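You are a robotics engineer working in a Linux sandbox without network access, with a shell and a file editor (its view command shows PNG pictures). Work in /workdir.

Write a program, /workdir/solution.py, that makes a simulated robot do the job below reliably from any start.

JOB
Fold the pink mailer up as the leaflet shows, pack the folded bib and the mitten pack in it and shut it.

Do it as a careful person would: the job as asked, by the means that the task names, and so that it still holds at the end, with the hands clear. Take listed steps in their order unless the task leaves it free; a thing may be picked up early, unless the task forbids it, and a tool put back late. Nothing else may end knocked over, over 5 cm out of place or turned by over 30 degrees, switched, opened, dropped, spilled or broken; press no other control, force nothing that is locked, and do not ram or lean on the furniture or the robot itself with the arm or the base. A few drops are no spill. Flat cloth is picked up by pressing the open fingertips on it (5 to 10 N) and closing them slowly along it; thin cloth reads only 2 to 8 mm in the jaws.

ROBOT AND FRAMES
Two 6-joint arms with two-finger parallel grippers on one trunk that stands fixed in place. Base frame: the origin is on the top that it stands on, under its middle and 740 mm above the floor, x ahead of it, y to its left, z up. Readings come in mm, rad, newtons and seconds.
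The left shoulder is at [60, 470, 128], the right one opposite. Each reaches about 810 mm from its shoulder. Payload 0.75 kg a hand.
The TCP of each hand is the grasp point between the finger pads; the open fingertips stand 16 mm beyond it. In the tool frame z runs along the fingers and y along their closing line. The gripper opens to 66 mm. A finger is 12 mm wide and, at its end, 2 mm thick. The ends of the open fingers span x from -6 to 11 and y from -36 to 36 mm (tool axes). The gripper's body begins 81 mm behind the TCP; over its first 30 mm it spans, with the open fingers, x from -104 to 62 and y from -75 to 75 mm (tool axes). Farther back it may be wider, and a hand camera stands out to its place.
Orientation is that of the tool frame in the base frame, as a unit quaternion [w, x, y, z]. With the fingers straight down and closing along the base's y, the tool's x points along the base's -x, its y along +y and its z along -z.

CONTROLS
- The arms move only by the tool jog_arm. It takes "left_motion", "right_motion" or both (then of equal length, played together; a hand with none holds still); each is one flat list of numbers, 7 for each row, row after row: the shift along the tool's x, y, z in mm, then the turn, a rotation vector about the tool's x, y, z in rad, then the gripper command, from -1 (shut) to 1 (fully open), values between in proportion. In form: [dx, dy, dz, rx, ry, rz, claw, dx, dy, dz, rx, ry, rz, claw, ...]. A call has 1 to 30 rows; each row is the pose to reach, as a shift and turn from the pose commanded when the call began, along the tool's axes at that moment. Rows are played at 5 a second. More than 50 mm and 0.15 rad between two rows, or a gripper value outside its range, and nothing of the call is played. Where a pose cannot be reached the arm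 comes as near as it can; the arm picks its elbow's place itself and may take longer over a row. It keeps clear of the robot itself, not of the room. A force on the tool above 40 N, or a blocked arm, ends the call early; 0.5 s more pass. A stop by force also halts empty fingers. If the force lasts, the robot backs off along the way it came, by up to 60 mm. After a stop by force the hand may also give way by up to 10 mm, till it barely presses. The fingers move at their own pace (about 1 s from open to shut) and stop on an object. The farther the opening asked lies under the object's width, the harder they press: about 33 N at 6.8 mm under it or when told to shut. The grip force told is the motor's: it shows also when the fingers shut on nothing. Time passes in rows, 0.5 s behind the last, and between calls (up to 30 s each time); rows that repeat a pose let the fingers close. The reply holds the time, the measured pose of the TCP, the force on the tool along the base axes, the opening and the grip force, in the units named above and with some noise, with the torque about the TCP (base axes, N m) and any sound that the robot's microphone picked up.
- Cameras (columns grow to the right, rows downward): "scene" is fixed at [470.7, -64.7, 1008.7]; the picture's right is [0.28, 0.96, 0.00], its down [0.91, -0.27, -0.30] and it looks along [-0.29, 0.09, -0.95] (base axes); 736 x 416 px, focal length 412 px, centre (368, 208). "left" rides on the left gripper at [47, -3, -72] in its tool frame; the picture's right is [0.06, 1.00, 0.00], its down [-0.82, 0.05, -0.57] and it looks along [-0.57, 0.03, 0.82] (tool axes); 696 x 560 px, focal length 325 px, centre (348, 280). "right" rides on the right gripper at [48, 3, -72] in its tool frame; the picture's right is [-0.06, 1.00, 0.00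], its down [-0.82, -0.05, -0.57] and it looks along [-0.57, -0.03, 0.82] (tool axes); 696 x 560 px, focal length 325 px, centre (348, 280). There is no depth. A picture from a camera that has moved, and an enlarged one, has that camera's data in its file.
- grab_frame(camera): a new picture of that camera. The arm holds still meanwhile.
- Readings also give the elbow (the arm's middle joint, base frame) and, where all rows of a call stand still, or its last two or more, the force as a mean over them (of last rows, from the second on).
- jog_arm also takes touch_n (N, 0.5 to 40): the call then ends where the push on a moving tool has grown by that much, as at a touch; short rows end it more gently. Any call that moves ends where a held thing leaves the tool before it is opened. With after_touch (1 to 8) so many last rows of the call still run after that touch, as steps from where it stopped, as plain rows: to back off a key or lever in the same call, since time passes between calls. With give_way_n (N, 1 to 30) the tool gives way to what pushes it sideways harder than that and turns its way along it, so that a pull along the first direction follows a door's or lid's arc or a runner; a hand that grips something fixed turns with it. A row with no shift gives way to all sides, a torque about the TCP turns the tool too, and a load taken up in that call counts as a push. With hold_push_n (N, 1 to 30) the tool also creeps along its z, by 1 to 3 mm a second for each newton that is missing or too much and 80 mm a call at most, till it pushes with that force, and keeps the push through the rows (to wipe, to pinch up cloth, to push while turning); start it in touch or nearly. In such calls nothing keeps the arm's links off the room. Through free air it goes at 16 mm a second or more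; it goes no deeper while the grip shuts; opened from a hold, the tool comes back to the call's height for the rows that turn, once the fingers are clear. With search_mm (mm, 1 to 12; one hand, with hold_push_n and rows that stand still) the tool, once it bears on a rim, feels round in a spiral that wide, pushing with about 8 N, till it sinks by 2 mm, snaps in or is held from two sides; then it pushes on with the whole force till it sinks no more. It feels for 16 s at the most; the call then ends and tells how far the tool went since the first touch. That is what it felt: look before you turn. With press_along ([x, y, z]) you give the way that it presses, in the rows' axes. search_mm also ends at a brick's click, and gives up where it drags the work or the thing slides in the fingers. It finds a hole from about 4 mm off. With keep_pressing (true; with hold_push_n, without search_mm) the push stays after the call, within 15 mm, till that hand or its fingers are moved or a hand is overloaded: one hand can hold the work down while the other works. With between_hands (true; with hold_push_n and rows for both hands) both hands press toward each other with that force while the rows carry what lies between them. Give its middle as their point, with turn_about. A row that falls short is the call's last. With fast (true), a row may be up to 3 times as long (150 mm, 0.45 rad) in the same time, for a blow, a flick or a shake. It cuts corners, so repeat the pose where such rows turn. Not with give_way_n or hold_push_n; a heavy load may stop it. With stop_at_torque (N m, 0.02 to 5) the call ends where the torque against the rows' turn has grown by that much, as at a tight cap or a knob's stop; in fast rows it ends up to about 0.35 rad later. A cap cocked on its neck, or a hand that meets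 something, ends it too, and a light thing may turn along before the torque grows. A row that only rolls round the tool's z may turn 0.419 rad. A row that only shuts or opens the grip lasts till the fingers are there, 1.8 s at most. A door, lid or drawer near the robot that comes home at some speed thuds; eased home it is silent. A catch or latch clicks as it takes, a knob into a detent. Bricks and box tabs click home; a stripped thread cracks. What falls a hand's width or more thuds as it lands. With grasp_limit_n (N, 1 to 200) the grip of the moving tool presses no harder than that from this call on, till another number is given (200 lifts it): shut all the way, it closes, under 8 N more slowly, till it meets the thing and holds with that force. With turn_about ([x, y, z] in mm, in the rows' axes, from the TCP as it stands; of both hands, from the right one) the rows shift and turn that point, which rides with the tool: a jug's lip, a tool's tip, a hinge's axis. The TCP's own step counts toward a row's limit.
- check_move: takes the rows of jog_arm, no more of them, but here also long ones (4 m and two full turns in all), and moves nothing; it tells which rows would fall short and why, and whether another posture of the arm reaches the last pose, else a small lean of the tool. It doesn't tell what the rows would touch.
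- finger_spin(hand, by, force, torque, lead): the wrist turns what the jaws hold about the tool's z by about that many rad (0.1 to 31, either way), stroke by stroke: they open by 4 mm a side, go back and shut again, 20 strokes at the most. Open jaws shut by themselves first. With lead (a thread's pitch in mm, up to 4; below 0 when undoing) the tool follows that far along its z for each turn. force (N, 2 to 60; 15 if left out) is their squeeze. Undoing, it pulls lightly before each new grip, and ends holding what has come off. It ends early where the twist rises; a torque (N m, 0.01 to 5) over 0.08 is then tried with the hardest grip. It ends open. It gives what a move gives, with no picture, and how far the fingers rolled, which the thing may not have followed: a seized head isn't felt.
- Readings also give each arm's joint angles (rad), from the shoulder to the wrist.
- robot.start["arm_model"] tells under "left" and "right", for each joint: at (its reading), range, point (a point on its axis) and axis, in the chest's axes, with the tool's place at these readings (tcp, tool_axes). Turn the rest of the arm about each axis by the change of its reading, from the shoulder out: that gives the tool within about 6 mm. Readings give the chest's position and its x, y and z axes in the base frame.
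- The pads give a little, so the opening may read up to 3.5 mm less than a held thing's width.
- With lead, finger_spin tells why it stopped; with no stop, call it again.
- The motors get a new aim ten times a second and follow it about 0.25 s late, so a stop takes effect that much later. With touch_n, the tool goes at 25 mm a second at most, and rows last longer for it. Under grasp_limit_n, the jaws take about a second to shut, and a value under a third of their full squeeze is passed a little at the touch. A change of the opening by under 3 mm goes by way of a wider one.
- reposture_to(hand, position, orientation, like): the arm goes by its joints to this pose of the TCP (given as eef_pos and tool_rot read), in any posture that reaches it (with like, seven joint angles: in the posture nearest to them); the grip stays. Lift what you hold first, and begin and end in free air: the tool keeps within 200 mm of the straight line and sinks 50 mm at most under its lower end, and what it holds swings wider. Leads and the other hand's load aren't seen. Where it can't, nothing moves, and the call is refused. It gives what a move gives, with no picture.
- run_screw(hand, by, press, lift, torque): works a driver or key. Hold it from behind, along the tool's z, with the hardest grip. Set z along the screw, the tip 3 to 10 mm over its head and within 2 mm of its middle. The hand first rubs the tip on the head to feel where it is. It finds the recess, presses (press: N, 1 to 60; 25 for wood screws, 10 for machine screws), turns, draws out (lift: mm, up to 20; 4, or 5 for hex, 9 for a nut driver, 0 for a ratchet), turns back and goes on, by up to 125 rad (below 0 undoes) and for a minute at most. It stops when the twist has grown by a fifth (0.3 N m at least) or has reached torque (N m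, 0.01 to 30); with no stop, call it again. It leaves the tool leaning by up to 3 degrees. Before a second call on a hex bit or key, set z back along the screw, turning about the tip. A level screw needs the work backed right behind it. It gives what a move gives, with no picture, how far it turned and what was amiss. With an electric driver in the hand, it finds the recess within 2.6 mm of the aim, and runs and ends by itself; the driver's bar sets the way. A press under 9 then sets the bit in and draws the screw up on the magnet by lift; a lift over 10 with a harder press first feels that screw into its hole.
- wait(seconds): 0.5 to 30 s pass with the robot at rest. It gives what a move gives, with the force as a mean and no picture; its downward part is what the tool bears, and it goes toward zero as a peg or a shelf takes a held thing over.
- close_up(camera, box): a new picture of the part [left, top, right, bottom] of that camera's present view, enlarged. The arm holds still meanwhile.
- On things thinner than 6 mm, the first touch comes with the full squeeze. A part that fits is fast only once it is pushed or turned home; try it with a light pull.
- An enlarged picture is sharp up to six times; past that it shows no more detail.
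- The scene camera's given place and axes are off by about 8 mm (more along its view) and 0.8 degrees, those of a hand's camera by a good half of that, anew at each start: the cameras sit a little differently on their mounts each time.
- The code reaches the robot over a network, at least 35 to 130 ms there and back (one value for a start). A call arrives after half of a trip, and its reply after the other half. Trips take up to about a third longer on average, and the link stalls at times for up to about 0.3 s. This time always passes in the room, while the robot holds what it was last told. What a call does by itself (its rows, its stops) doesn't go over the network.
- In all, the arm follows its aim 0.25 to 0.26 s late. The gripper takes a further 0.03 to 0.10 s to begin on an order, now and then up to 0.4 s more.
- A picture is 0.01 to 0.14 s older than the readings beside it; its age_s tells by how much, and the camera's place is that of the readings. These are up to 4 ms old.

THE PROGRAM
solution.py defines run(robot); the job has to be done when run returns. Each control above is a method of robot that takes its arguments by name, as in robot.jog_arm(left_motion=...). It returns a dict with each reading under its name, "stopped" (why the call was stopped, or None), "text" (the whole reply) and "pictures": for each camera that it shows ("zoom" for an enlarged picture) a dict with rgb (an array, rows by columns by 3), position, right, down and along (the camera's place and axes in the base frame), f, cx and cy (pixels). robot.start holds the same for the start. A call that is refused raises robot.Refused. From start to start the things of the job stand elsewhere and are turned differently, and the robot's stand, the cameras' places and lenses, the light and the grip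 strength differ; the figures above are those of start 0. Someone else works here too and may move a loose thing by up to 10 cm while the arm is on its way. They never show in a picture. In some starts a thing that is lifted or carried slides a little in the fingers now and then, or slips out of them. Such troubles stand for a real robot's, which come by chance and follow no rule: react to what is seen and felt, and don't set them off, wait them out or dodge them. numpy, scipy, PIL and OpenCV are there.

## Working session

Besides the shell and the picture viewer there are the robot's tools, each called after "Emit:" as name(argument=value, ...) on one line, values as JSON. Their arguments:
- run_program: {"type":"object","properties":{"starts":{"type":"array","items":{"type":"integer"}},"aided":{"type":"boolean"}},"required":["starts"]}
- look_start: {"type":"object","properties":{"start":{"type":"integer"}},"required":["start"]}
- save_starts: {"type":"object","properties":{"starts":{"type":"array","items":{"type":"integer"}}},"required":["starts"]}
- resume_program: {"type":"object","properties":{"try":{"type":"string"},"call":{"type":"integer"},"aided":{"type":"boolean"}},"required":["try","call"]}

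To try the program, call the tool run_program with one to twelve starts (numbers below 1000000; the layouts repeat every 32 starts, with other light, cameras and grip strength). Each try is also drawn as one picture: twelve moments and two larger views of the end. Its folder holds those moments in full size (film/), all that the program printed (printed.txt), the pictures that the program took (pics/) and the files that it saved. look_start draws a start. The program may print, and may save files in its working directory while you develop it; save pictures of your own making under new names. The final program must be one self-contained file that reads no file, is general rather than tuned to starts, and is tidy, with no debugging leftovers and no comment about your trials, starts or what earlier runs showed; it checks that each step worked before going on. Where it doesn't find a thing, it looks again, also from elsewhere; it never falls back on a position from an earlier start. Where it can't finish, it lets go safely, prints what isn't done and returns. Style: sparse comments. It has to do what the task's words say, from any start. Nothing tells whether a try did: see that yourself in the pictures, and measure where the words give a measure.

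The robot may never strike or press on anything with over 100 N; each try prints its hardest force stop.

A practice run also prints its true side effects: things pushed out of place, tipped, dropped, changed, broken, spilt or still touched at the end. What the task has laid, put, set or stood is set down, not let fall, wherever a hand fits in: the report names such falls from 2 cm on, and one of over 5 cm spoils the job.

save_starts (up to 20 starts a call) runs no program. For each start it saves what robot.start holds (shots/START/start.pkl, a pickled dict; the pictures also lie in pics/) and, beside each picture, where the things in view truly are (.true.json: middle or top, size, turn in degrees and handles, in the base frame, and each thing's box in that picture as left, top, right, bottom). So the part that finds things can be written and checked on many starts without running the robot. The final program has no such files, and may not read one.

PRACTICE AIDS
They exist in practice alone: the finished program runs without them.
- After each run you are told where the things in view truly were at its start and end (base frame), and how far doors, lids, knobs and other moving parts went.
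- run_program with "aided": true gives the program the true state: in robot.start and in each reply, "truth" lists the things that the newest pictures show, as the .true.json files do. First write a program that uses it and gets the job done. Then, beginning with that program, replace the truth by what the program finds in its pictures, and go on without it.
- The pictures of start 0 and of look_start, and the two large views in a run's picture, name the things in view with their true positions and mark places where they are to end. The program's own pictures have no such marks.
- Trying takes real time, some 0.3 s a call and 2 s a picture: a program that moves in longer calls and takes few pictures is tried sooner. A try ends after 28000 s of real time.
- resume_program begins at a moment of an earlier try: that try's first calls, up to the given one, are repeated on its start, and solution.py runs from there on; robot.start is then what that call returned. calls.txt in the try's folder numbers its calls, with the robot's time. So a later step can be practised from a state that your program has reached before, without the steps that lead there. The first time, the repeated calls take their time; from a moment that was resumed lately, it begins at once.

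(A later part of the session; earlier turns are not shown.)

```bash
cd /workdir; cat src/h_job.py; cat dev/final.py; cat dev/mk.sh; cat dev/full.py; cat dev/lg.sh
```

```text
# ---------------------------------------------------------------- the job

class Job:
    """What is known of the room: the mailer's pose and crease angles, and where the packs are."""

    def __init__(self, robot):
        self.robot, self.rig = robot, Rig(robot)
        self.base, self.angles, self.ajar = np.eye(4), defaultdict(float), True
        self.packs, self.packed, self.cleared, self.tries = {}, {}, set(), defaultdict(int)
        self.scene, self.scene_fix, self.surveyed = robot.start["pictures"]["scene"], np.eye(4), False

    def view(self, camera, box=None):
        """A new picture and the true pose of its camera."""
        picture = self.rig.picture(camera, box)
        if camera == "scene":
            return picture, self.scene_fix @ camera_pose(picture)
        arm = self.rig[camera]
        return picture, arm.correction(arm.q) @ camera_pose(picture) @ arm.mount

    def close_view(self, margin=30):
        P = apply(inv(self.scene_fix @ camera_pose(self.scene)), card_points(self))
        uv, border = pixels(self.scene, P), margin * self.scene["f"] / P[:, 2].mean()
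        box = np.clip([uv.min(0) - border, uv.max(0) + border], 0, self.scene["rgb"].shape[1::-1])
        return self.view("scene", box.ravel())


def locate_blank(job):
    for camera in ("scene", *HANDS):
        if camera in HANDS:
            travel(job, camera, pose(rot(Y, 30) @ DOWN, (210, 90 * SIDE[camera], 230)), 66)
        base, share = find_blank(*job.view(camera))
        park(job, *HANDS)
        if share > 0.4:
            return base
    raise Failed("the mailer was not found")


def survey(job):
    """Find the blank, and use it to calibrate the arms and the cameras."""
    job.rig.swing({hand: parked(job.rig[hand]) for hand in HANDS})
    job.base = locate_blank(job)
    picture, camera = job.close_view()
    before = fit_blank(picture, inv(camera) @ job.base)[0]
    job.base = calibrate(job.rig, job.base, job.tries["find the mailer"] - 1)
    after, _, share = fit_blank(job.close_view()[0], before); note(job.rig, "scene", None, [share * 10, *apart(before, after)])
    if share < 0.4 or np.greater(apart(before, after), (4, 0.02)).any():
        raise Failed("the blank was not seen well")
    job.scene_fix, job.surveyed = job.base @ inv(after) @ inv(camera_pose(picture)), True


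def clear_table(job):
    for name in PACKS:
        if name not in job.packs:
            search(job, name)
    for name in PACKS:
        if name not in job.cleared:
            set_aside(job, name, *fetch(job, name, (0, 25, -25)))
            job.cleared.add(name)


def first_corner(job):
    """The front ear that lies well back from the table's edge, and in its hand's reach."""
    yaw = yaw_of(job.base)
    for hand in HANDS[::1 if yaw + np.clip(job.base[1, 3] / 4, -10, 10) > 0 else -1]:
        c, stand = Corner(job, hand), flat(205, 0, -10 * SIDE[hand])
        first, *then = ear_way(c, stand)
        with suppress(Failed):
            job.rig[hand].posture(first, then)
            return c, stand
    raise Failed("no front ear is in reach")


def fold_front(job):
    c, stand = first_corner(job)
    if sticks_up(c):
        pinch_standing_ear(c, stand)
    else:
        c.hold(leaning(90, 15, -90), 78, -30, 26)
        pry(c)
        pinch_ear(c, stand)
        c.let_go()
        park(job, c.other)
    roll_wall(c, stand)


def fold_back(job):
    hand = HANDS[int(yaw_of(job.base) > 0)]
    front, c, stand = Corner(job, hand), Corner(job, hand, -1), flat(222, 48 * SIDE[hand], -46 * SIDE[hand])
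    front.clamp(stand, CLAMP @ flat(0, 0, 180))
    if sticks_up(c):
        pinch_standing_ear(c, stand)
    else:
        seat = front.seat
        pinch_ear(c, stand, [front.step(crease_x(-280, 6) @ seat), front.step(seat), front.step(seat, CLAMP_PUSH)])
    front.unclamp()
    park(job, c.other)
    roll_wall(c, stand)


def open_ears(job, hand):
    return [end for end, name in ENDS.items() if job.angles[f"{hand} {name} ear"] < 75]


def fold_ears(job):
    hand = next(hand for hand in HANDS[::1 if yaw_of(job.base) > 0 else -1] if open_ears(job, hand))
    c, folded = Corner(job, hand), []
    c.clamp(flat(215, 0, -6 * SIDE[hand]))
    for end in open_ears(job, hand):
        look(job, *folded)
        fold_ear(Corner(job, hand, end))
        folded.append(f"{hand} {ENDS[end]} ear")
    c.unclamp()


def side_stands(job, hand):
    outer, top, inner = (job.angles[name] for name in PARTS[hand + " side"][0])
    return outer > 78 and top + inner > 150


def fold_side(job, hand):
    c = Corner(job, hand)
    c.clamp(flat(215, 0, -6 * SIDE[hand]))
    look(job)
    if job.angles[hand + " outer"] < 25 and job.angles[hand + " top"] < 30:
        raise_side(c)
        look(job, hand + " side")
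        if job.angles[hand + " outer"] < 20:
            raise Failed("the side wall stayed down")
    clicks = job.rig.clicks
    roll_side(c, 7 * (job.tries[f"lock the {hand} side"] % 2 == 0))
    for x in (14, 0, 30):
        seat_side(c, x)
        if job.rig.clicks >= clicks + 2:
            break
    c.unclamp()
    if side_stands(job, c.other):
        park(job, hand)
        seat_side(Corner(job, c.other))


def pack_up(job, name):
    if name not in job.packs:
        check_packed(job, name, "scene")
    if name not in job.packed:
        put_in(job, name)


def lid_stand(hand):
    return flat(230, -20 * SIDE[hand], -6 * SIDE[hand])


def fold_lid_parts(job, hand):
    front, c = Corner(job, hand), Corner(job, hand, -1)
    front.clamp(lid_stand(hand), MID_CLAMP)
    look(job)
    if job.angles["flap"] < 42:
        crease_flap(c)
        look(job, "flap")
    if job.angles[hand + " wing"] < WING_IN:
        fold_wing(c)
    front.unclamp()
    park(job, c.other)
    front.go(pose(leaning(-170, 28, 180), (62, 108, 190)), 66)
    look(job, hand + " wing", hand=hand)


def shut(job):
    c = Corner(job, "right")
    attempt(job, "shut the lid", shut_lid, c)
    look(job, "lid")
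    c.go(pose(leaning(-90, 28, 180), (10, 220, 70)), 66)
    look(job, "lid", hand=c.hand)
    picture, camera = job.view(c.hand)
    job.ajar = lid_gap(picture, inv(job.base) @ camera) > 1; note(job.rig, "gap", None, [lid_gap(picture, inv(job.base) @ camera)])


def withdraw(job):
    """Set down what is held, let go and draw the hands back from wherever they are."""
    rig, near = job.rig, cKDTree(things_points(job))
    for hand, arm in rig.arms.items():
        for _ in range(12):
            if arm.grip > -1 or arm.opening < 40 or arm.target[2, 3] < 9 or apart(arm.tip, arm.target)[0] > 5:
                break
            rig.move(50, **{hand: [pose(p=-min(10, arm.target[2, 3] - 7) * Z) @ arm.target]})
    for arm in sorted(rig.arms.values(), key=lambda arm: (apart(arm.tip, arm.target)[0] < 9, np.linalg.norm(arm.push))):
        hand = arm.hand
        if arm.push.any() or arm.tip[2, 3] < 40 or near.query(hand_points(arm.tip, arm.opening))[0].min() < 12:
            rig.move(60, **{hand: [arm.tip]})
            rig.grip(hand, min(66, max(arm.opening + 12, 30)), grasp_limit_n=200)
            with suppress(Failed):
                rig.move(70, **{hand: [arm.target @ back(40), pose(p=10 * Z) @ arm.target @ back(55)]}); note(rig, "withdrawn", hand)


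def attempt(job, name, action, *arguments):
    try:
        action(*arguments)
    except (Failed, ValueError, job.robot.Refused) as trouble:
        print(f"{name}: {trouble}")
        withdraw(job)
    park(job, *HANDS)


def steps(job):
    """In order: what is to be done, whether it is, how it is done, the parts to look at afterwards and the tries allowed."""
    a, ears = job.angles, [name for name in PARTS if name.endswith("ear")]
    sides = [hand + " side" for hand in HANDS]
    yield "find the mailer", job.surveyed, survey, [], 3
    yield "move the packs aside", len(job.cleared) == len(PACKS), clear_table, [], 6
    yield "raise the front wall", a["front"] > 70, fold_front, ["front"], 6
    yield "raise the back wall", a["back"] > 70, fold_back, ["back"], 5
    yield "fold in the ears", not any(open_ears(job, hand) for hand in HANDS), fold_ears, ears, 7
    for i, hand in enumerate(HANDS):
        yield f"lock the {hand} side", side_stands(job, hand), partial(fold_side, hand=hand), sides[:i + 1], 5
    for name in PACKS:
        yield f"pack the {name}", name in job.packed, partial(pack_up, name=name), [], 5
    for hand in HANDS:
        placed = hand == "left" or apart(job.base, lid_stand(hand))[0] < 35
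        done = a["flap"] > 42 and a[hand + " wing"] >= WING_IN and placed or a["lid"] > 14
        yield f"crease the flap and the {hand} wing", done, partial(fold_lid_parts, hand=hand), ["flap"], 5
    yield "shut the lid", a["lid"] + a["back"] > 173 and a["flap"] > 78 and not job.ajar, shut, [], 5


def work(job):
    tries = job.tries
    while to_do := [step for step in steps(job) if not step[1]]:
        name, _, action, parts, allowed = to_do[0]
        tries[name] += 1; begun(job, name, tries[name])
        if tries[name] > allowed:
            return
        attempt(job, name, action, job)
        if job.surveyed and action is not shut:
            look(job, *parts)


def main(job):
    try:
        work(job)
    except (Failed, ValueError, job.robot.Refused) as trouble:
        print(trouble)
        with suppress(Failed, job.robot.Refused):
            withdraw(job)
    undone = [name for name, done, *_ in steps(job) if not done]
    print("Not done: " + ", ".join(undone) if undone else "The mailer is packed and shut.")
import re,glob,ast
s=''.join(open(f).read() for f in sorted(glob.glob('/workdir/src/[a-y]_*.py')))
out=[]
for l in s.split('\n'):
    if re.match(r'\s*(note\(|if TIGHT)',l): continue
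    l=re.sub(r'; (note|looked|begun)\(.*$','',l); l=re.sub(r'; TIGHT = .*$','',l)
    out.append(l)
s='\n'.join(out).replace('def main(job):\n','def run(robot):\n    job = Job(robot)\n')
head='''"""Fold the pink mailer, pack the bib and the mitten pack in it and shut it.

The flat blank first serves to calibrate both arms and the cameras. From then on a model of the card is fitted to the
pictures after each step, and the first step that it shows as not done is taken next. Units: mm, degrees, newtons.
"""
'''
open('/workdir/solution.py','w').write(head+s)
t=ast.parse(s)
names=[n.name for n in ast.walk(t) if isinstance(n,(ast.FunctionDef,ast.ClassDef))]+[x.id for n in t.body if isinstance(n,ast.Assign) for x in ast.walk(n) if isinstance(x,ast.Name) and isinstance(x.ctx,ast.Store)]
print('unused:',[n for n in names if len(re.findall(r'\b'+n+r'\b',s))<2])
print('leftover:',re.findall(r'\b(?:note|looked|begun|TIGHT|TRUTH|truth)\b',s), 'semicolons:',[l for l in out if '; ' in l and '"""' not in l and '#' not in l])
print(len(out),'lines; longest',max(map(len,out)), sum(len(l)>130 for l in out))
#!/bin/bash
# mk.sh experiment.py [state.pkl | run_dir:call:name ...]
cd /workdir
cat src/[a-y]_*.py dev/dbg.py > solution.py
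e=$1; shift
python3 - "$@" >> solution.py <<'P'
import sys
a=sys.argv[1:]
if a and ':' not in a[0]: print('BLOB =',repr(open(a[0],'rb').read()))
elif a:
    B={}
    for x in a:
        d,n,f=x.split(':'); t=[float(l.split()[1]) for l in open(f'runs/{d}/calls.txt') if l.split()[0]==n][0]
        B[t]=open(f'runs/{d}/{f}.pkl','rb').read(); print('#',x,t); print(x,t,file=sys.stderr)
    print('BLOB =',repr(B))
P
cat $e >> solution.py
python3 -m py_compile solution.py
def run(robot):
    main(begin(robot))
#!/bin/bash
# lg.sh run [from] [to]
sed -n "/${2:-^}/,/${3:-ZZZZ}/p" /workdir/runs/$1/log.txt | sed -E 's/(fol|mit):[^ ]* ?//g' | cut -c1-170 | grep -v "relook\|clamped\|look | $"
```

```bash
cd /workdir; python3 dev/final.py; cp solution.py dev/final73.py; mkdir -p dev/bak73; cp src/* dev/bak73/; cat src/a_geom.py src/b_arm.py
```

```text
unused: ['run', '__getitem__']
leftover: [] semicolons: []
1781 lines; longest 126 0
import re
from collections import defaultdict
from contextlib import suppress
from functools import partial

import cv2
import numpy as np
from scipy.optimize import least_squares
from scipy.spatial import cKDTree
from scipy.spatial.transform import Rotation

X, Y, Z = np.eye(3)
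HANDS = ("left", "right")
SIDE = {"left": 1, "right": -1}


class Failed(Exception):
    pass


class Blocked(Failed):
    pass


def vec(*v):
    return np.array(v, float)


def unit(v):
    v = np.asarray(v, float)
    return v / np.linalg.norm(v)


def expm(w):
    return cv2.Rodrigues(np.asarray(w, float).reshape(3, 1))[0]


def logm(R):
    w = 0.5 * vec(R[2, 1] - R[1, 2], R[0, 2] - R[2, 0], R[1, 0] - R[0, 1])
    s, c = np.linalg.norm(w), (np.trace(R) - 1) / 2
    if c < -0.9:
        return Rotation.from_matrix(R).as_rotvec()
    return w * (np.arctan2(s, c) / s) if s > 1e-9 else w


def rot(axis, degrees):
    return expm(unit(axis) * np.radians(degrees))


def sind(a):
    return np.sin(np.radians(a))


def cosd(a):
    return np.cos(np.radians(a))


def pose(R=np.eye(3), p=(0, 0, 0)):
    T = np.eye(4)
    T[:3, :3], T[:3, 3] = R, p
    return T


def inv(T):
    return pose(T[:3, :3].T, -T[:3, :3].T @ T[:3, 3])


def apply(T, P):
    return np.asarray(P, float) @ T[:3, :3].T + T[:3, 3]


def twist(x):
    """Pose from a shift (mm) and a turn (degrees)."""
    return pose(expm(np.radians(x[3:6])), x[:3])


def flat(x, y, yaw):
    return pose(rot(Z, yaw), (x, y, 0))


def back(distance):
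    return pose(p=(0, 0, -distance))


def yaw_of(T):
    return np.degrees(np.arctan2(T[1, 0], T[0, 0]))


def frame(z, x):
    z, x = unit(z), np.asarray(x, float)
    x = unit(x - z * (x @ z))
    return np.c_[x, np.cross(z, x), z]


def orthonormal(M):
    u, _, v = np.linalg.svd(M)
    return u @ v


def blend(A, B, t):
    R = A[:3, :3] @ expm(t * logm(A[:3, :3].T @ B[:3, :3]))
    return pose(R, A[:3, 3] + t * (B[:3, 3] - A[:3, 3]))


def apart(A, B):
    return np.linalg.norm(A[:3, 3] - B[:3, 3]), np.linalg.norm(logm(A[:3, :3].T @ B[:3, :3]))


# ---------------------------------------------------------------- arms

TIP = vec(2.5, 0, 17.0)  # middle of the fingertips in the tool frame
TURNING = [0, 1, 3, 4, 5, 6]
STIFFNESS = vec(80, 265, 227, 25, 40, 10.4) * 1000  # N mm / rad
LAG = np.radians([(0, 0.34), (0.1, 0.058), (0.105, 0.064), (0.55, 0.09), (0.5, 0.09), (0, 0.28)])
LONGEST_ROW = 49, 0.145
NO_PUSH = np.zeros(3)


class Arm:
    """Kinematics of one arm, with its calibration and its lag behind the command."""

    def __init__(self, hand, start):
        model, chest = start["arm_model"][hand], np.array(start["chest position"])
        self.hand, self.side = hand, SIDE[hand]
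        self.zero = np.array(model["at"])[TURNING]
        self.limits = np.array(model["range"])[TURNING]
        self.points = np.array(model["point"])[TURNING] + chest
        self.axes = np.array([unit(model["axis"][i]) for i in TURNING])
        self.home = pose(orthonormal(np.array(model["tool_axes"]).T), model["tcp"] + chest)
        self.set_errors(np.zeros(17))
        self.lag = LAG.copy()
        self.lags, self.grip = [], 1.0
        self.read(start)
        self.rebase()

    def rebase(self):
        """Estimate the command that holds the arm where it has stopped."""
        self.aim, self.heading, self.anchored = self.q, np.zeros(6), False
        self.command = self.row(self.q, NO_PUSH, self.grip)

    def set_errors(self, x):
        """Foot pose (6), joint offsets (5) and camera mount (6)."""
        foot = pose(p=self.points[0])
        self.errors = x
        self.foot = foot @ twist(x[:6]) @ inv(foot)
        self.offsets = np.radians(np.r_[0, x[6:11]])
        self.mount = twist(x[11:17])

    def chain(self, q):
        R, t, points, axes = np.eye(3), np.zeros(3), [], []
        for point, axis, angle in zip(self.points, self.axes, q - self.zero):
            points.append(R @ point + t)
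            axes.append(R @ axis)
            R = R @ expm(axis * angle)
            t = points[-1] - R @ point
        return pose(R, t) @ self.home, np.array(points), np.array(axes)

    def nominal(self, q):
        return self.chain(q)[0]

    def inverse(self, T, q):
        weight = vec(1, 1, 1, 200, 200, 200)
        for _ in range(50):
            now, points, axes = self.chain(q)
            e = np.r_[T[:3, 3] - now[:3, 3], logm(T[:3, :3] @ now[:3, :3].T)] * weight
            if np.linalg.norm(e) < 0.03:
                break
            J = np.c_[np.cross(axes, now[:3, 3] - points), axes].T * weight[:, None]
            d = np.linalg.solve(J.T @ J + 30 * np.eye(6), J.T @ e)
            q = np.clip(q + d * min(1, 0.3 / abs(d).max()), *self.limits.T)
        return q, np.linalg.norm(e)

    def tip_at(self, q):
        return self.foot @ self.nominal(q + self.offsets) @ pose(p=TIP)

    def solve(self, T, q=None):
        """Joint readings that put the fingertips truly at T, and the miss."""
        seed = (self.aim if q is None else q) + self.offsets
        q, miss = self.inverse(inv(self.foot) @ T @ pose(p=-TIP), seed)
        return q - self.offsets, miss

    def posture(self, T, then=()):
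        """Joint readings for T from which the further poses can be followed, with the forearm rolled least."""
        def roomy(q, miss):
            return miss < 1 and np.minimum(q - self.limits[:, 0], self.limits[:, 1] - q).min() > 0.08

        def leads_on(q):
            for A, B in zip((T, *then), then):
                for t in (0.25, 0.5, 0.75, 1):
                    q, miss = self.solve(blend(A, B, t), q)
                    if not roomy(q, miss):
                        return False
            return True

        found = [self.solve(T, np.r_[self.zero[:3], turn, bend, roll])
                 for turn in (0, 2, -2) for bend in (1.2, -0.9) for roll in (0, 2, -2)]
        for q in sorted((q for q, miss in found if roomy(q, miss)), key=lambda q: abs(q[3]) + (q[4] * self.aim[4] < 0) / 2):
            if leads_on(q):
                return q
        raise Failed(f"the {self.hand} hand cannot reach {np.round(T[:3, 3])}")

    def correction(self, q):
        return self.foot @ self.nominal(q + self.offsets) @ inv(self.nominal(q))

    @property
    def tip(self):
        return self.tip_at(self.q)

    @property
    def target(self):
        return self.tip_at(self.aim)

    def read(self, reply):
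        w, x, y, z = reply[self.hand + "_tool_rot"]
        self.reading = pose(Rotation.from_quat([x, y, z, w]).as_matrix(), reply[self.hand + "_eef_pos"])
        self.q = self.inverse(self.reading, np.array(reply[self.hand + "_joint angles"])[TURNING])[0]
        self.opening = reply[self.hand + "_grip_width"]
        self.force = np.array(reply[self.hand + "_wrist_force"])

    def gravity(self, q):
        T, points, axes = self.chain(q)
        masses = [(1, (points[1] + points[2]) / 2, 1.4), (2, (points[2] + points[4]) / 2, 1.0),
                  (3, points[4], 0.45), (5, T[:3, 3] - 115 * T[:3, 2], 1.0)]
        torque = np.zeros(6)
        for last, centre, mass in masses:
            lever = (centre - points[:last + 1]) * mass * 9.81e-3
            torque[:last + 1] += axes[:last + 1, 1] * lever[:, 0] - axes[:last + 1, 0] * lever[:, 1]
        return torque

    def drag(self, q):
        """What each joint's lag is made of: the weight on it, and friction that grows with that weight."""
        torque = self.gravity(q)
        return np.c_[torque, -self.heading * (1 + abs(torque) * (0, 1, 1, 0, 0, 0))]

    def learn_lag(self):
        """Fit sag and friction to the lags seen after moves through free air."""
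        self.lags.append((self.drag(self.q), abs(self.heading) > 0.99, self.q - self.inverse(self.command, self.q)[0]))
        drag, moved, lag = map(np.array, zip(*self.lags[-40:]))
        for j, trust in enumerate((1.5, 6, 6, 3, 2, 2)):
            A, b = np.r_[drag[moved[:, j], j], np.eye(2) * trust], np.r_[lag[moved[:, j], j], LAG[j] * trust]
            self.lag[j] = np.linalg.lstsq(A, b, rcond=None)[0]

    def jacobian(self, q):
        T, points, axes = self.chain(q)
        return self.foot[:3, :3] @ np.cross(axes, apply(T, TIP) - points).T

    def row(self, q, push, grip):
        """Take q as the next aim and give the commanded pose that leads there and pushes so."""
        self.heading = np.clip(self.heading + (q - self.aim) / np.radians(0.05), -1, 1)
        self.aim, self.push, self.grip = q, push, grip
        lead = push @ self.jacobian(q) / STIFFNESS - (self.drag(q) * self.lag).sum(1)
        return self.nominal(np.clip(q + lead, *self.limits.T))


def grip_for(opening):
    return min(1.0, opening / 33 - 1)


class Step:
    """A fingertip pose to reach, the push to give there and the grip command."""

    def __init__(self, T, push=NO_PUSH, grip=None):
        self.T, self.push, self.grip = T, np.asarray(push, float), grip


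class Rig:
    """Moves both hands along true fingertip poses."""

    def __init__(self, robot):
        self.robot = robot
        self.arms = {hand: Arm(hand, robot.start) for hand in HANDS}
        self.reply, self.clicks = robot.start, 0

    def __getitem__(self, hand):
        return self.arms[hand]

    def take(self, reply):
        self.reply = reply
        self.clicks += reply["text"].count("click")
        for arm in self.arms.values():
            arm.read(reply)

    def picture(self, camera, box=None):
        if box is None:
            return self.robot.grab_frame(camera=camera)["pictures"][camera]
        return self.robot.close_up(camera=camera, box=[int(v) for v in box])["pictures"]["zoom"]

    def anchor(self, hand, q=None):
        """Go by the joints to a posture; this also makes the command known, from which rows count."""
        arm = self[hand]
        q = arm.aim if q is None else q
        before, T = (arm.aim, arm.heading), arm.row(q, NO_PUSH, arm.grip)
        x, y, z, w = Rotation.from_matrix(T[:3, :3]).as_quat().tolist()
        try:
            self.take(self.robot.reposture_to(hand=hand, position=T[:3, 3].tolist(), orientation=[w, x, y, z],
                                              like=np.insert(q, 2, 0).tolist()))
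        except self.robot.Refused:
            arm.aim, arm.heading = before
            raise
        if self.reply["stopped"]:
            arm.rebase()
            raise Blocked("an arm was stopped on its way")
        arm.command, arm.anchored = T, True

    def play(self, tracks, hold=1, **options):
        """Run lists of (joints, push, grip); tells whether they ran to their end."""
        count = max(map(len, tracks.values())) + hold
        for first in range(0, count, 30):
            motions, last = {}, {}
            for hand, track in tracks.items():
                arm, rows = self[hand], []
                last[hand] = arm.command
                for i in range(first, min(count, first + 30)):
                    wanted = arm.row(*track[min(i, len(track) - 1)])
                    last[hand] = blend(last[hand], wanted, 1 / max(1, *np.divide(apart(last[hand], wanted), LONGEST_ROW)))
                    step = inv(arm.command) @ last[hand]
                    rows += [*step[:3, 3], *logm(step[:3, :3]), arm.grip]
                motions[hand + "_motion"] = [float(v) for v in rows]
            self.take(self.robot.jog_arm(**motions, **options))
            for hand in tracks:
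                self[hand].command = last[hand]
            if self.reply["stopped"] or "out of reach" in self.reply["text"]:
                rest = {hand: [(arm.aim, arm.push, arm.grip)] for hand, arm in self.arms.items()}
                for arm in self.arms.values():
                    arm.rebase()
                slip = re.search(r"row (\d+).*left the tool", self.reply["stopped"] or "")
                if slip:
                    row = max(first + int(slip[1]) - 2, 0)
                    rest.update({hand: track[min(row, len(track) - 1):] for hand, track in tracks.items()})
                    gaps = [apart(self[hand].tip, self[hand].tip_at(rest[hand][0][0])) for hand in tracks]
                    if np.less(gaps, (25, 0.1)).all():
                        return self.play(rest, hold, **options)
                return False
        return True

    def move(self, speed, hold=1, **paths):
        """Straight lines through the given steps or poses, at speed mm/s."""
        tracks = {hand: [] for hand in paths}
        now = {hand: (self[hand].target, self[hand].aim, self[hand].push, self[hand].grip) for hand in paths}
        turn = min(0.1, 0.03 + speed / 1000)
        for i in range(max(map(len, paths.values()))):
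            goals = {hand: path[min(i, len(path) - 1)] for hand, path in paths.items()}
            goals = {hand: goal if isinstance(goal, Step) else Step(goal) for hand, goal in goals.items()}
            count = 1
            for hand, goal in goals.items():
                shift, angle = apart(now[hand][0], goal.T)
                rise = np.linalg.norm(goal.push - now[hand][2])
                count = max(count, int(max(shift / (speed / 5), angle / turn, rise / 1.5) + 0.99))
            for hand, goal in goals.items():
                T, q, push, grip = now[hand]
                grip = grip if goal.grip is None else goal.grip
                for t in np.arange(1, count + 1) / count:
                    q, miss = self[hand].solve(blend(T, goal.T, t), q)
                    if miss > 3:
                        raise Failed(f"the {hand} hand cannot reach {np.round(goal.T[:3, 3])}")
                    tracks[hand].append((q, push + (goal.push - push) * t, grip))
                now[hand] = goal.T, q, goal.push, grip
        return self.play(tracks, hold)

    def allows(self, hand, first, *then):
        """Asks whether the arm keeps clear of the robot on the way to a pose and through the further ones."""
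        arm, rows = self[hand], []
        try:
            goal = arm.posture(first, then)
        except Failed:
            return False
        for q in [arm.aim + (goal - arm.aim) * t for t in np.linspace(0.1, 1, 10)] + [arm.solve(T, goal)[0] for T in then]:
            step = inv(arm.command) @ arm.nominal(q)
            rows += [*step[:3, 3], *logm(step[:3, :3]), 1]
        return "short" not in self.robot.check_move(**{hand + "_motion": [float(v) for v in rows]})["text"]

    def grip(self, hand, opening, **options):
        arm = self[hand]
        self.play({hand: [(arm.aim, arm.push, grip_for(opening))]}, hold=2 + int(abs(arm.opening - opening) / 14), **options)
        return arm.opening

    def swing(self, goals, grip=None):
        """Through free air, by the joints."""
        count = 1
        for hand, q in goals.items():
            arm = self[hand]
            if q[4] * arm.aim[4] < 0.05:
                self.anchor(hand, q + (arm.aim - q) * min(1, 0.02 / (abs(arm.aim - q).max() + 1e-6)))
            way = [arm.nominal(arm.aim + (q - arm.aim) * t) for t in np.linspace(0, 1, 9)]
            for A, B in zip(way, way[1:]):
                d, a = apart(A, B)
                count = max(count, int(8 * max(d / 36, a / 0.115)) + 1)
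        shares = np.r_[np.arange(1, count) / count, 1 - 0.3 / count, 1]
        tracks = {hand: [(self[hand].aim + (q - self[hand].aim) * t, NO_PUSH, self[hand].grip if grip is None else grip)
                         for t in shares] for hand, q in goals.items()}
        if not self.play(tracks, hold=2):
            raise Blocked("an arm was stopped on its way")
        for hand in goals:
            if self[hand].anchored:
                self[hand].learn_lag()
            else:
                with suppress(self.robot.Refused):
                    self.anchor(hand)
```

```bash
cd /workdir; cat src/e_card.py; cat dev/dbg.py; cat dev/x8.py; ls runs | tail -50
```

```text
# ---------------------------------------------------------------- the mailer

HINGE, SKIN = 1.3, 1.2  # height of the creases' axes and half the card's thickness


def both_sides(half):
    return half + [(x, -y) for x, y in half[::-1]]


PACKS = {"bib": vec(100, 52, 18), "mitten pack": vec(85, 50, 18)}
ENDS = {1: "front", -1: "back"}
BASE = both_sides([(-54, 88.3), (54, 88.3)])
WALL = both_sides([(54, 85), (117, 85)])
EAR = [(57.7, 85), (57.7, 131), (61.6, 135), (99.2, 135), (113.5, 110), (115, 85)]
OUTER = [(-55.5, 88.3), (-55.5, 151.2), (55.5, 151.2), (55.5, 88.3)]
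TOP = [(-51, 151.2), (-51, 158.1), (51, 158.1), (51, 151.2)]
INNER = [(-51, 158.1), (-48.3, 219.7), (48.3, 219.7), (51, 158.1)]
LID = both_sides([(116.7, 77), (222.5, 77)])
WING = [(120, 77.2), (125, 95), (140.4, 113.8), (164.8, 131.5), (197, 131.7), (216.5, 77.2)]
FLAP = both_sides([(222.5, 73), (262, 72), (276, 63), (279.7, 52)])


def crease_x(x, angle):
    c, s = cosd(angle), sind(angle)
    return vec((c, 0, -s, x - c * x + s * HINGE), (0, 1, 0, 0), (s, 0, c, HINGE - s * x - c * HINGE), (0, 0, 0, 1))


def crease_y(y, angle):
    c, s = cosd(angle), sind(angle)
    return vec((1, 0, 0, 0), (0, c, -s, y - c * y + s * HINGE), (0, s, c, HINGE - s * y - c * HINGE), (0, 0, 0, 1))


def wall(angle):
    return crease_x(54, angle)


def ear(wall_angle, angle):
    return wall(wall_angle) @ crease_y(84.9, angle)


def mirror(end, side):
    return np.diag([end, side, 1, 1.0])


def panels(angles):
    """Pose and outline of every panel in the mailer's axes, each named as its crease is."""
    lid = mirror(-1, 1) @ wall(angles["back"]) @ crease_x(116.7, angles["lid"])
    found = {"base": (np.eye(4), BASE), "lid": (lid, LID), "flap": (lid @ crease_x(222.5, angles["flap"]), FLAP)}
    for end, name in ENDS.items():
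        found[name] = mirror(end, 1) @ wall(angles[name]), WALL
    for hand, side in SIDE.items():
        for end, name in ENDS.items():
            found[f"{hand} {name} ear"] = mirror(end, side) @ ear(angles[name], angles[f"{hand} {name} ear"]), EAR
        found[f"{hand} wing"] = lid @ mirror(1, side) @ crease_y(77.2, angles[f"{hand} wing"]), WING
        T = mirror(1, side)
        for name, outline in (("outer", OUTER), ("top", TOP), ("inner", INNER)):
            T = T @ crease_y(outline[0][1], angles[f"{hand} {name}"])
            found[f"{hand} {name}"] = T, outline
    return found


def inside(outline, points):
    corners = np.array(outline, "f4")
    return np.array([cv2.pointPolygonTest(corners, (float(x), float(y)), False) >= 0 for x, y in points[:, :2]])


def fingertip(R, point, finger=NO_PUSH, opening=66):
    """Pose with the inner edge of one fingertip at a point: that of the finger lying toward a direction."""
    return pose(R, vec(*point) - R[:, 1] * np.sign(R[:, 1] @ finger) * (opening + 1.2) / 2)


def hull(near, far, step=12):
    """Points on a tapering block between two rectangles (x0, x1, y0, y1, z)."""
    sizes = np.maximum(abs(np.diff(near))[:3], abs(np.diff(far))[:3])[::2]
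    u, v, w = np.meshgrid(*[np.linspace(0, 1, int(size / step) + 2) for size in (*sizes, near[4] - far[4])])
    u, v, w = (t[(u % 1 == 0) | (v % 1 == 0) | (w % 1 == 0)] for t in (u, v, w))
    x0, x1, y0, y1, z = np.outer(near, 1 - w) + np.outer(far, w)
    return np.c_[x0 + u * (x1 - x0), y0 + v * (y1 - y0), z]


JAW = np.r_[hull((-5.5, 5.5, 0, 2, 0), (-34.5, 25.5, 5, 30, -70)), hull((-34, 26, 5, 30, -77), (-33, 28, 0, 36, -98))]
BODY = np.concatenate([hull((*box, front), (*box, back)) for *box, front, back in (
    (-31, 26, -75, 75, -98, -128), (27, 60, -22, 22, -82, -128), (-107, -30, -30, 30, -117, -159),
    (-41, 36, -38, 38, -128, -232))])


def hand_points(T, opening):
    jaw = JAW + (0, opening / 2, 0)
    return apply(T, np.r_[jaw, jaw * (1, -1, 1), BODY])


def park(job, *hands):
    for hand in sorted(hands, key=lambda hand: job.rig[hand].aim[4] < 0):
        arm = job.rig[hand]
        if abs(arm.aim - parked(arm)).max() > 0.02:
            travel(job, hand, arm.tip_at(parked(arm)), 66)


def card_points(job):
    clouds = []
    for T, outline in panels(job.angles).values():
        (x0, y0), (x1, y1) = np.min(outline, 0), np.max(outline, 0)
        points = hull((x0, x1, y0, y1, HINGE), (x0, x1, y0, y1, HINGE), 7)
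        clouds.append(apply(job.base @ T, points[inside(outline, points)]))
    return np.concatenate(clouds)


def things_points(job):
    clouds = [card_points(job)]
    for name, T in job.packs.items():
        x, y, z = PACKS[name] / 2
        clouds.append(apply(T, hull((-x, x, -y, y, 2 * z), (-x, x, -y, y, 2 * z))))
    return np.concatenate(clouds)


def fixture_gap(P):
    """Distance of points from the robot's post and the feet of its arms."""
    gaps = [np.maximum(np.hypot(P[:, 0] - x, abs(P[:, 1]) - y) - radius, P[:, 2] - top) for x, y, radius, top in (
        (0, 0, 22, 2000), (0, 0, 50, 105), (60, 470, 104, 18), (60, 470, 62, 190))]
    return np.min(gaps)


def travel(job, hand, T, opening, then=(), wide=False):
    """Take a hand to a pose through free air, round the things, the robot's post and the other hand."""
    arm, other = job.rig[hand], job.rig[HANDS[hand == "left"]]
    if opening < arm.opening - 8:
        job.rig.grip(hand, opening)
    obstacles = cKDTree(np.r_[things_points(job), hand_points(other.tip, other.opening)])

    def clearance(q, sink=0):
        P = np.concatenate([hand_points(arm.tip_at(q), w) for w in {round(arm.opening), opening}]) - sink * Z
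        return min(obstacles.query(P, distance_upper_bound=25)[0].min(), fixture_gap(P), P[:, 2].min() - 2, 22)

    def along(a, b):
        count = int(abs(b - a) @ (0.5, 0.5, 0.5, 0.2, 0.25, 0.1) * 60) + 2
        # The hand may sink while its wrist turns over.
        sinks = (0, min(50, 12 * abs(b - a).max() ** 2)) if a[4] * b[4] < 0.05 else (0,)
        return [min(clearance(a + (b - a) * t, sink) for sink in sinks) for t in np.linspace(0, 1, count)]

    def aside(q, out, up):
        q, miss = arm.solve(pose(p=(0, out * arm.side, up)) @ arm.tip_at(q), q)
        return [q] if miss < 1 else []

    def detours():
        if not wide:
            yield []
        for shift in ((0, 50), (60, 50), (0, 120), (90, 110), (0, 220), (160, 170))[5 * wide:]:
            first, last = aside(start, *shift), aside(goal, *shift)
            yield from (first, last, first + last)[2 * wide:]

    start, goal = arm.aim, arm.posture(T, then)
    enough, least = np.clip(min(clearance(start), clearance(goal)) - 2, 7, 14), np.inf
    for detour in detours():
        way = [start, *detour, goal]
        gaps = np.concatenate(list(map(along, way, way[1:])))
        crowding = (np.maximum(enough - gaps, 0) ** 3).sum()
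        if crowding < 0.8 * least:
            least, best = crowding, way; TIGHT = np.r_[gaps.min(), enough, len(way)]
        if least == 0:
            break
    if TIGHT[0] < 6: note(job.rig, "TIGHT", hand, TIGHT)
    try:
        for q in best[1:]:
            job.rig.swing({hand: q}, grip_for(opening))
    except (job.robot.Refused, Blocked):
        if wide:
            raise Failed(f"the {hand} arm finds no way")
        travel(job, hand, T, opening, then, wide=True)


CLAMP, MID_CLAMP = pose(leaning(90, 25), (54, -30, 32)), pose(leaning(90, 20), (54, 12, 34))
CLAMP_PUSH = -7 * Z


class Corner:
    """The mailer's axes mirrored so that the chosen end lies at +x and the chosen hand's side at +y."""

    def __init__(self, job, hand, end=1):
        self.job, self.rig, self.hand, self.end = job, job.rig, hand, end
        self.other, self.ear = HANDS[hand == "left"], f"{hand} {ENDS[end]} ear"
        self.mirror, self.flip = mirror(end, SIDE[hand]), mirror(1, end * SIDE[hand])

    def world(self, T):
        return self.job.base @ self.mirror @ T @ self.flip

    def local(self, T):
        return self.mirror @ inv(self.job.base) @ T @ self.flip

    def step(self, T, push=NO_PUSH, opening=None, base=None):
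        axes = (self.job.base if base is None else base) @ self.mirror
        return Step(axes @ T @ self.flip, axes[:3, :3] @ push, None if opening is None else grip_for(opening))

    def axis(self, direction):
        return (self.job.base @ self.mirror)[:3, :3] @ direction

    def both(self, speed, paths, hold=1):
        if not self.rig.move(speed, hold, **paths):
            raise Failed("a hand met something")

    def move(self, speed, *steps, hand=None, hold=1):
        self.both(speed, {hand or self.hand: [s if isinstance(s, Step) else self.step(s) for s in steps]}, hold)

    def go(self, T, opening, then=(), hand=None):
        then = [step.T if isinstance(step, Step) else self.world(step) for step in then]
        travel(self.job, hand or self.hand, self.world(T), opening, then)

    @property
    def seat(self):
        return self.local(self.rig[self.other].target)

    def pinch(self, hand):
        if not 1 < self.rig.grip(hand, 0) < 4.5:
            raise Failed(f"the {hand} hand missed the card")

    def hold(self, R, x, y, force):
        """The other hand presses the card onto the table."""
        T = pose(R, (x, y, 3.5))
        self.go(T @ back(25), 0, [T], hand=self.other)
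        self.move(110, T @ back(14), hand=self.other)
        self.move(40, T, self.step(T, -force * Z), hand=self.other)

    def let_go(self):
        self.move(110, self.seat, self.seat @ back(25), hand=self.other)

    def above(self, seat):
        """Clear of the front wall, and of the tuck flap once that hangs over the tray."""
        T = seat @ back(50)
        return pose(rot(Y, 14 * (self.job.angles["flap"] > 20)) @ T[:3, :3], T[:3, 3])

    def clamp(self, stand, seat=CLAMP):
        """The other hand grips the front wall, draws the mailer to a place and presses it onto the table."""
        self.go(self.above(seat), 44, [seat], hand=self.other)
        self.move(80, seat, hand=self.other)
        self.pinch(self.other); note(self.rig, "clamped", self.other)
        self.job.base, self.job.angles["front"] = stand, 90
        self.move(60, seat, self.step(seat, CLAMP_PUSH), hand=self.other)

    def unclamp(self):
        self.move(60, self.seat, hand=self.other)
        self.rig.grip(self.other, 40)
        self.move(110, self.above(self.seat), hand=self.other)
        self.job.angles["front"] = 89 if self.job.angles["left outer"] > 78 else 85


# ---- development helpers
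import pickle, os, collections
np.set_printoptions(precision=1, suppress=True, linewidth=200)
TRUTH = {}
SEEN = set()
def short(n): return n.replace('pink mailer ', '').replace('right ', 'R').replace('left ', 'L').replace(' wall', '').replace('wall ', '').replace(' ', '_')
class Spy:
    def __init__(s, robot): s._r = robot; s.start = robot.start; s.Refused = robot.Refused; s.calls = 0; s.note(robot.start)
    def note(s, r):
        if 'truth' in r:
            SEEN.clear()
            for t in r['truth']: TRUTH[short(t['name'])] = t; SEEN.add(short(t['name']))
        if r.get('stopped'): print('   STOP', r['stopped'][:150])
        extra = [l[:160] for l in r['text'].split('\n') if l and 'left_eef_pos' in r and not l.startswith(('clock', 'left_', 'right_', 'chest', 'left joints', 'right joints', 'stop'))]
        if extra: print('   TXT', extra)
        return r
    def __getattr__(s, n):
        def f(**k): s.calls += 1; return s.note(getattr(s._r, n)(**k))
        return f
def true_box():
    m = TRUTH['pink_mailer']; return flat(*m['centre'][:2], m['yaw'] - 90)
def angles():
    m = TRUTH.get('pink_mailer')
    if not m: return ''
    return ' '.join(f"{n[:3]}:{fm(TRUTH[n]['centre'],0)},{TRUTH[n]['yaw']:.0f},t{TRUTH[n]['tilt']}" for n in ('folded_bib','mitten_pack') if n in TRUTH) + ' ' + f"B{m['centre'][0]:.0f},{m['centre'][1]:.0f},{m['centre'][2]:.0f} {m['yaw']-90:.0f}° " + (f"t{m['tilt']} " if m['tilt'] else '') + ' '.join(f"{n}={t['now']:.0f}" for n, t in sorted(TRUTH.items()) if abs(t.get('now', 0)) > 0.4)
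def fm(v,n=1): return ','.join(f'{x:.{n}f}' for x in np.round(v,n)+0)
def show(rig, tag, box, *hands):
    o = f"#{rig.robot.calls} {tag}"
    for h in hands:
        a = rig[h]; T = inv(box) @ a.tip; G = inv(box) @ a.target
        o += f" |{h[0]} {fm(G[:3,3],0)} e {fm(T[:3,3]-G[:3,3])} F {fm(box[:3,:3].T@a.force,0)}" + (f" w{a.opening:.1f}" if 0.5<a.opening<65 else '')
    print(o, '|', angles())
def save(rig, name, **more):
    pickle.dump(dict(more, arms=rig.arms if False else {h: {k: v for k, v in vars(a).items()} for h, a in rig.arms.items()}), open(name + '.pkl', 'wb'))
    print('saved', name, 'at call', rig.robot.calls)
def restore(robot, blob):
    d = pickle.loads(blob); rig = Rig.__new__(Rig); rig.robot = robot; rig.reply = robot.start; rig.arms = {}; rig.clicks = 0
    for h, v in d['arms'].items():
        a = Arm.__new__(Arm); vars(a).update(v); rig.arms[h] = a
        q = a.q; a.read(robot.start)
        off = apart(a.tip_at(q), a.tip)[0]; print('  restore', h, round(off,1))
        if off > 6:
            a.grip = -1 if a.opening < 8 else grip_for(a.opening); a.rebase()
    return rig, d
import atexit
LOG = []
_play = Rig.play
def _logged(s, tracks, *a, **k):
    r = _play(s, tracks, *a, **k)
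    LOG.append(dict(call=s.robot.calls, moved=list(tracks), reply={k: v for k, v in s.reply.items() if k not in ('pictures', 'text')},
                    **{h: dict(q=x.q, aim=x.aim, command=x.command, heading=x.heading.copy(), n=len(tracks.get(h, [])), last=[t[0] for t in tracks.get(h, [])[-3:]]) for h, x in s.arms.items()}))
    return r
Rig.play = _logged
def dump_log(): pickle.dump(LOG, open('log.pkl', 'wb'))
JOB = [None]
def note(rig, tag, hand=None, more=None):
    box = JOB[0].base if JOB[0] else np.eye(4)
    o = f"#{rig.robot.calls} {tag}"
    if hand:
        a = rig[hand]; T = inv(box) @ a.tip; G = inv(box) @ a.target
        o += f" {hand[0]} {fm(G[:3,3],0)} e {fm(T[:3,3]-G[:3,3],0)} P {fm(box[:3,:3].T@a.push,0)} F{np.linalg.norm(rig['left'].force):.0f}/{np.linalg.norm(rig['right'].force):.0f}" + (f" w{a.opening:.0f}" if 0.5<a.opening<65 else '')
    if more is not None and tag != 'follow': o += ' ' + fm(more)
    now = angles().split(); print(o, '|', ' '.join(w for w in now if w not in PREV)); PREV[:] = now
PREV = []
def resume(robot):
    quiet()
    robot = Spy(robot); rig, d = restore(robot, BLOB if isinstance(BLOB, bytes) else BLOB[min(BLOB, key=lambda t: abs(t - robot.start['clock']))]); job = Job.__new__(Job); JOB[0] = job
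    job.robot, job.rig, job.base, job.bias = robot, rig, d['blank'], d.get('bias'); job.angles = defaultdict(float, d.get('angles', {}))
    job.packs, job.scene, job.scene_fix, job.lead = {}, None, np.eye(4), 'left'; vars(job).update(d.get('more', {})); return job
def quiet():
    import sys
    if not DRY[0] and os.getcwd() != '/tmp': sys.stdout = open('log.txt', 'w', buffering=1)
def begin(robot):
    quiet()
    job = JOB[0] = Job(Spy(robot)); job.bias = None; return job
def relook(job):
    if 'centre' not in TRUTH.get('pink_mailer', {}): return
    if job.bias is None: job.bias = job.base @ inv(true_box())
    e = inv(job.bias @ true_box()) @ job.base
    if np.linalg.norm(e[:2,3]) > 3 or abs(yaw_of(e)) > 2: print('  relook off', fm(e[:2,3]), round(yaw_of(e),1))
    job.base = job.bias @ true_box()
    for k, v in true_angles().items(): job.angles[k] = v
def tname(k): return {'flap': 'tuck_flap'}.get(k, k.replace('left ', 'R').replace('right ', 'L').replace('wing', 'lid_wing').replace(' ', '_'))
def true_angles(): return {k: TRUTH[tname(k)]['now'] for k in panels(collections.defaultdict(float)) if tname(k) in TRUTH and k != 'base'}
def keep(job, name):
    more = {k: v for k, v in vars(job).items() if k not in ('robot', 'rig', 'base', 'bias', 'angles')}
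    if more['scene']: more['scene'] = dict(more['scene'], rgb=np.zeros(more['scene']['rgb'].shape[:2] + (0,), 'u1'))
    save(job.rig, name, blank=job.base, bias=job.bias, angles=dict(job.angles), more=more)
ASSUME = {}
TOUCH = set()
def EV(k,d): return float(os.environ.get(k,d))

DRY = [False]
AB = {n: ''.join(w[0] for w in n.split()) if ' ' in n else n for n in CREASES}
_fit = fit_mailer; FITS = []
def fit_mailer(*a):
    r = _fit(*a); FITS.append((a, r)); return r
def looked(job, before, expected, doubts, agreement):
    x = FITS[-1][1][0]; o = f"#{job.robot.calls} look x{len(FITS)} {fm(x[:3],0)} ag{agreement:.2f} " + ' '.join(f"{AB[n]}={job.angles[n]:.0f}" for p in doubts for n in PARTS[p][0])
    t = None
    if 'centre' in TRUTH.get('pink_mailer', {}):
        if job.bias is None: job.bias = job.base @ inv(true_box())
        T = job.bias @ true_box(); A = true_angles(); t = np.r_[T[:2, 3], yaw_of(T), [A.get(k, 0) for k in CREASES]]; e = x - t
        if np.hypot(*e[:2]) > 2.5 or abs(e[2]) > 1.5: o += ' ERR ' + fm(e[:3]) + ('' if 'pink_mailer' in SEEN else ' stale')
        o += ''.join(f' !{AB[n]}{x[i+3]:.0f}/{t[i+3]:.0f}' for i, n in enumerate(CREASES) if abs(e[i+3]) > (7 if n in ('front', 'back', 'lid') else 15) and tname(n) in SEEN)
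    pickle.dump(dict(fits=FITS, true=t, seen=set(SEEN)), open(f'see{job.robot.calls:03d}.pkl', 'wb')); FITS.clear()
    now = angles().split(); print(o, '|', ' '.join(w for w in now if w not in PREV)); PREV[:] = now
def begun(job, name, n):
    print(f"== {name} ({n}) call {job.robot.calls} t={job.rig.reply['clock']:.0f}")
    if not DRY[0]:
        import io, contextlib
        with contextlib.redirect_stdout(io.StringIO()): keep(job, f'state{job.robot.calls:03d}')
VARIANT = dict(rb=True, lean=(7, 0))
def pick(job, table):
    m = TRUTH['pink_mailer']; s = min(LAYOUT, key=lambda k: np.hypot(*np.subtract(LAYOUT[k], m['centre'][:2])))
    VARIANT.update(table.get(s, {})); print('start', s, VARIANT)
LAYOUT = {0: (220, 46), 1: (287, -10), 2: (265, 45), 3: (238, 10), 4: (192, -13), 5: (201, 48), 6: (193, -96), 7: (219, -74), 8: (162, 25), 9: (191, -3), 10: (240, -73), 11: (176, -59), 12: (159, -60), 13: (187, 24), 14: (150, 59), 15: (172, 68), 16: (171, -91), 17: (217, 59), 18: (254, 45), 19: (188, 11), 20: (152, -13), 21: (245, -27), 22: (198, -5), 23: (183, -31), 24: (247, -23), 25: (213, 45), 26: (204, 52), 27: (214, -49), 28: (176, -36), 29: (184, -55), 30: (172, 21), 31: (169, 53)}
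def peek(job, tag):
    job.view('scene')
    print('   >>', tag, {k: TRUTH[k]['now'] for k in ('lid', 'back', 'front', 'tuck_flap', 'Llid_wing', 'Rlid_wing') if k in TRUTH}, fm(TRUTH['pink_mailer']['centre'], 0))
def run(robot):
    global note
    job = begin(robot); plain = note; n = [0]
    pick(job, {s: dict(squeeze=(0, 28, 16)[s % 3]) for s in range(32)})
    def note(rig, tag, hand=None, more=None):
        plain(rig, tag, hand, more)
        n[0] += tag == 'steered'
        if n[0] == 7 and tag == 'steered' and VARIANT['squeeze']:
            rig.grip('right', VARIANT['squeeze']); plain(rig, 'squeezed', hand); job.robot.wait(seconds=2); rig.grip('right', 46); plain(rig, 'opened', hand)
        if tag in ('pressed', 'gap'): peek(job, tag)
    main(job)
    job.robot.wait(seconds=30); peek(job, 'later')
062_start91
063_start64
063_start66
064_start15
064_start64
064_start91
065_start15
065_start64
065_start91
066_start100
066_start101
066_start102
066_start103
066_start106
066_start110
066_start111
066_start112
066_start113
066_start114
066_start117
066_start126
067_start112
068_start200
068_start201
068_start202
068_start203
068_start204
068_start205
068_start206
068_start207
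068_start208
068_start209
068_start210
068_start211
069_start206
069_start207
070_start207
071_start207
072_start207
072_start212
072_start213
072_start214
072_start215
072_start216
072_start217
072_start218
072_start219
072_start220
072_start221
072_start239
```

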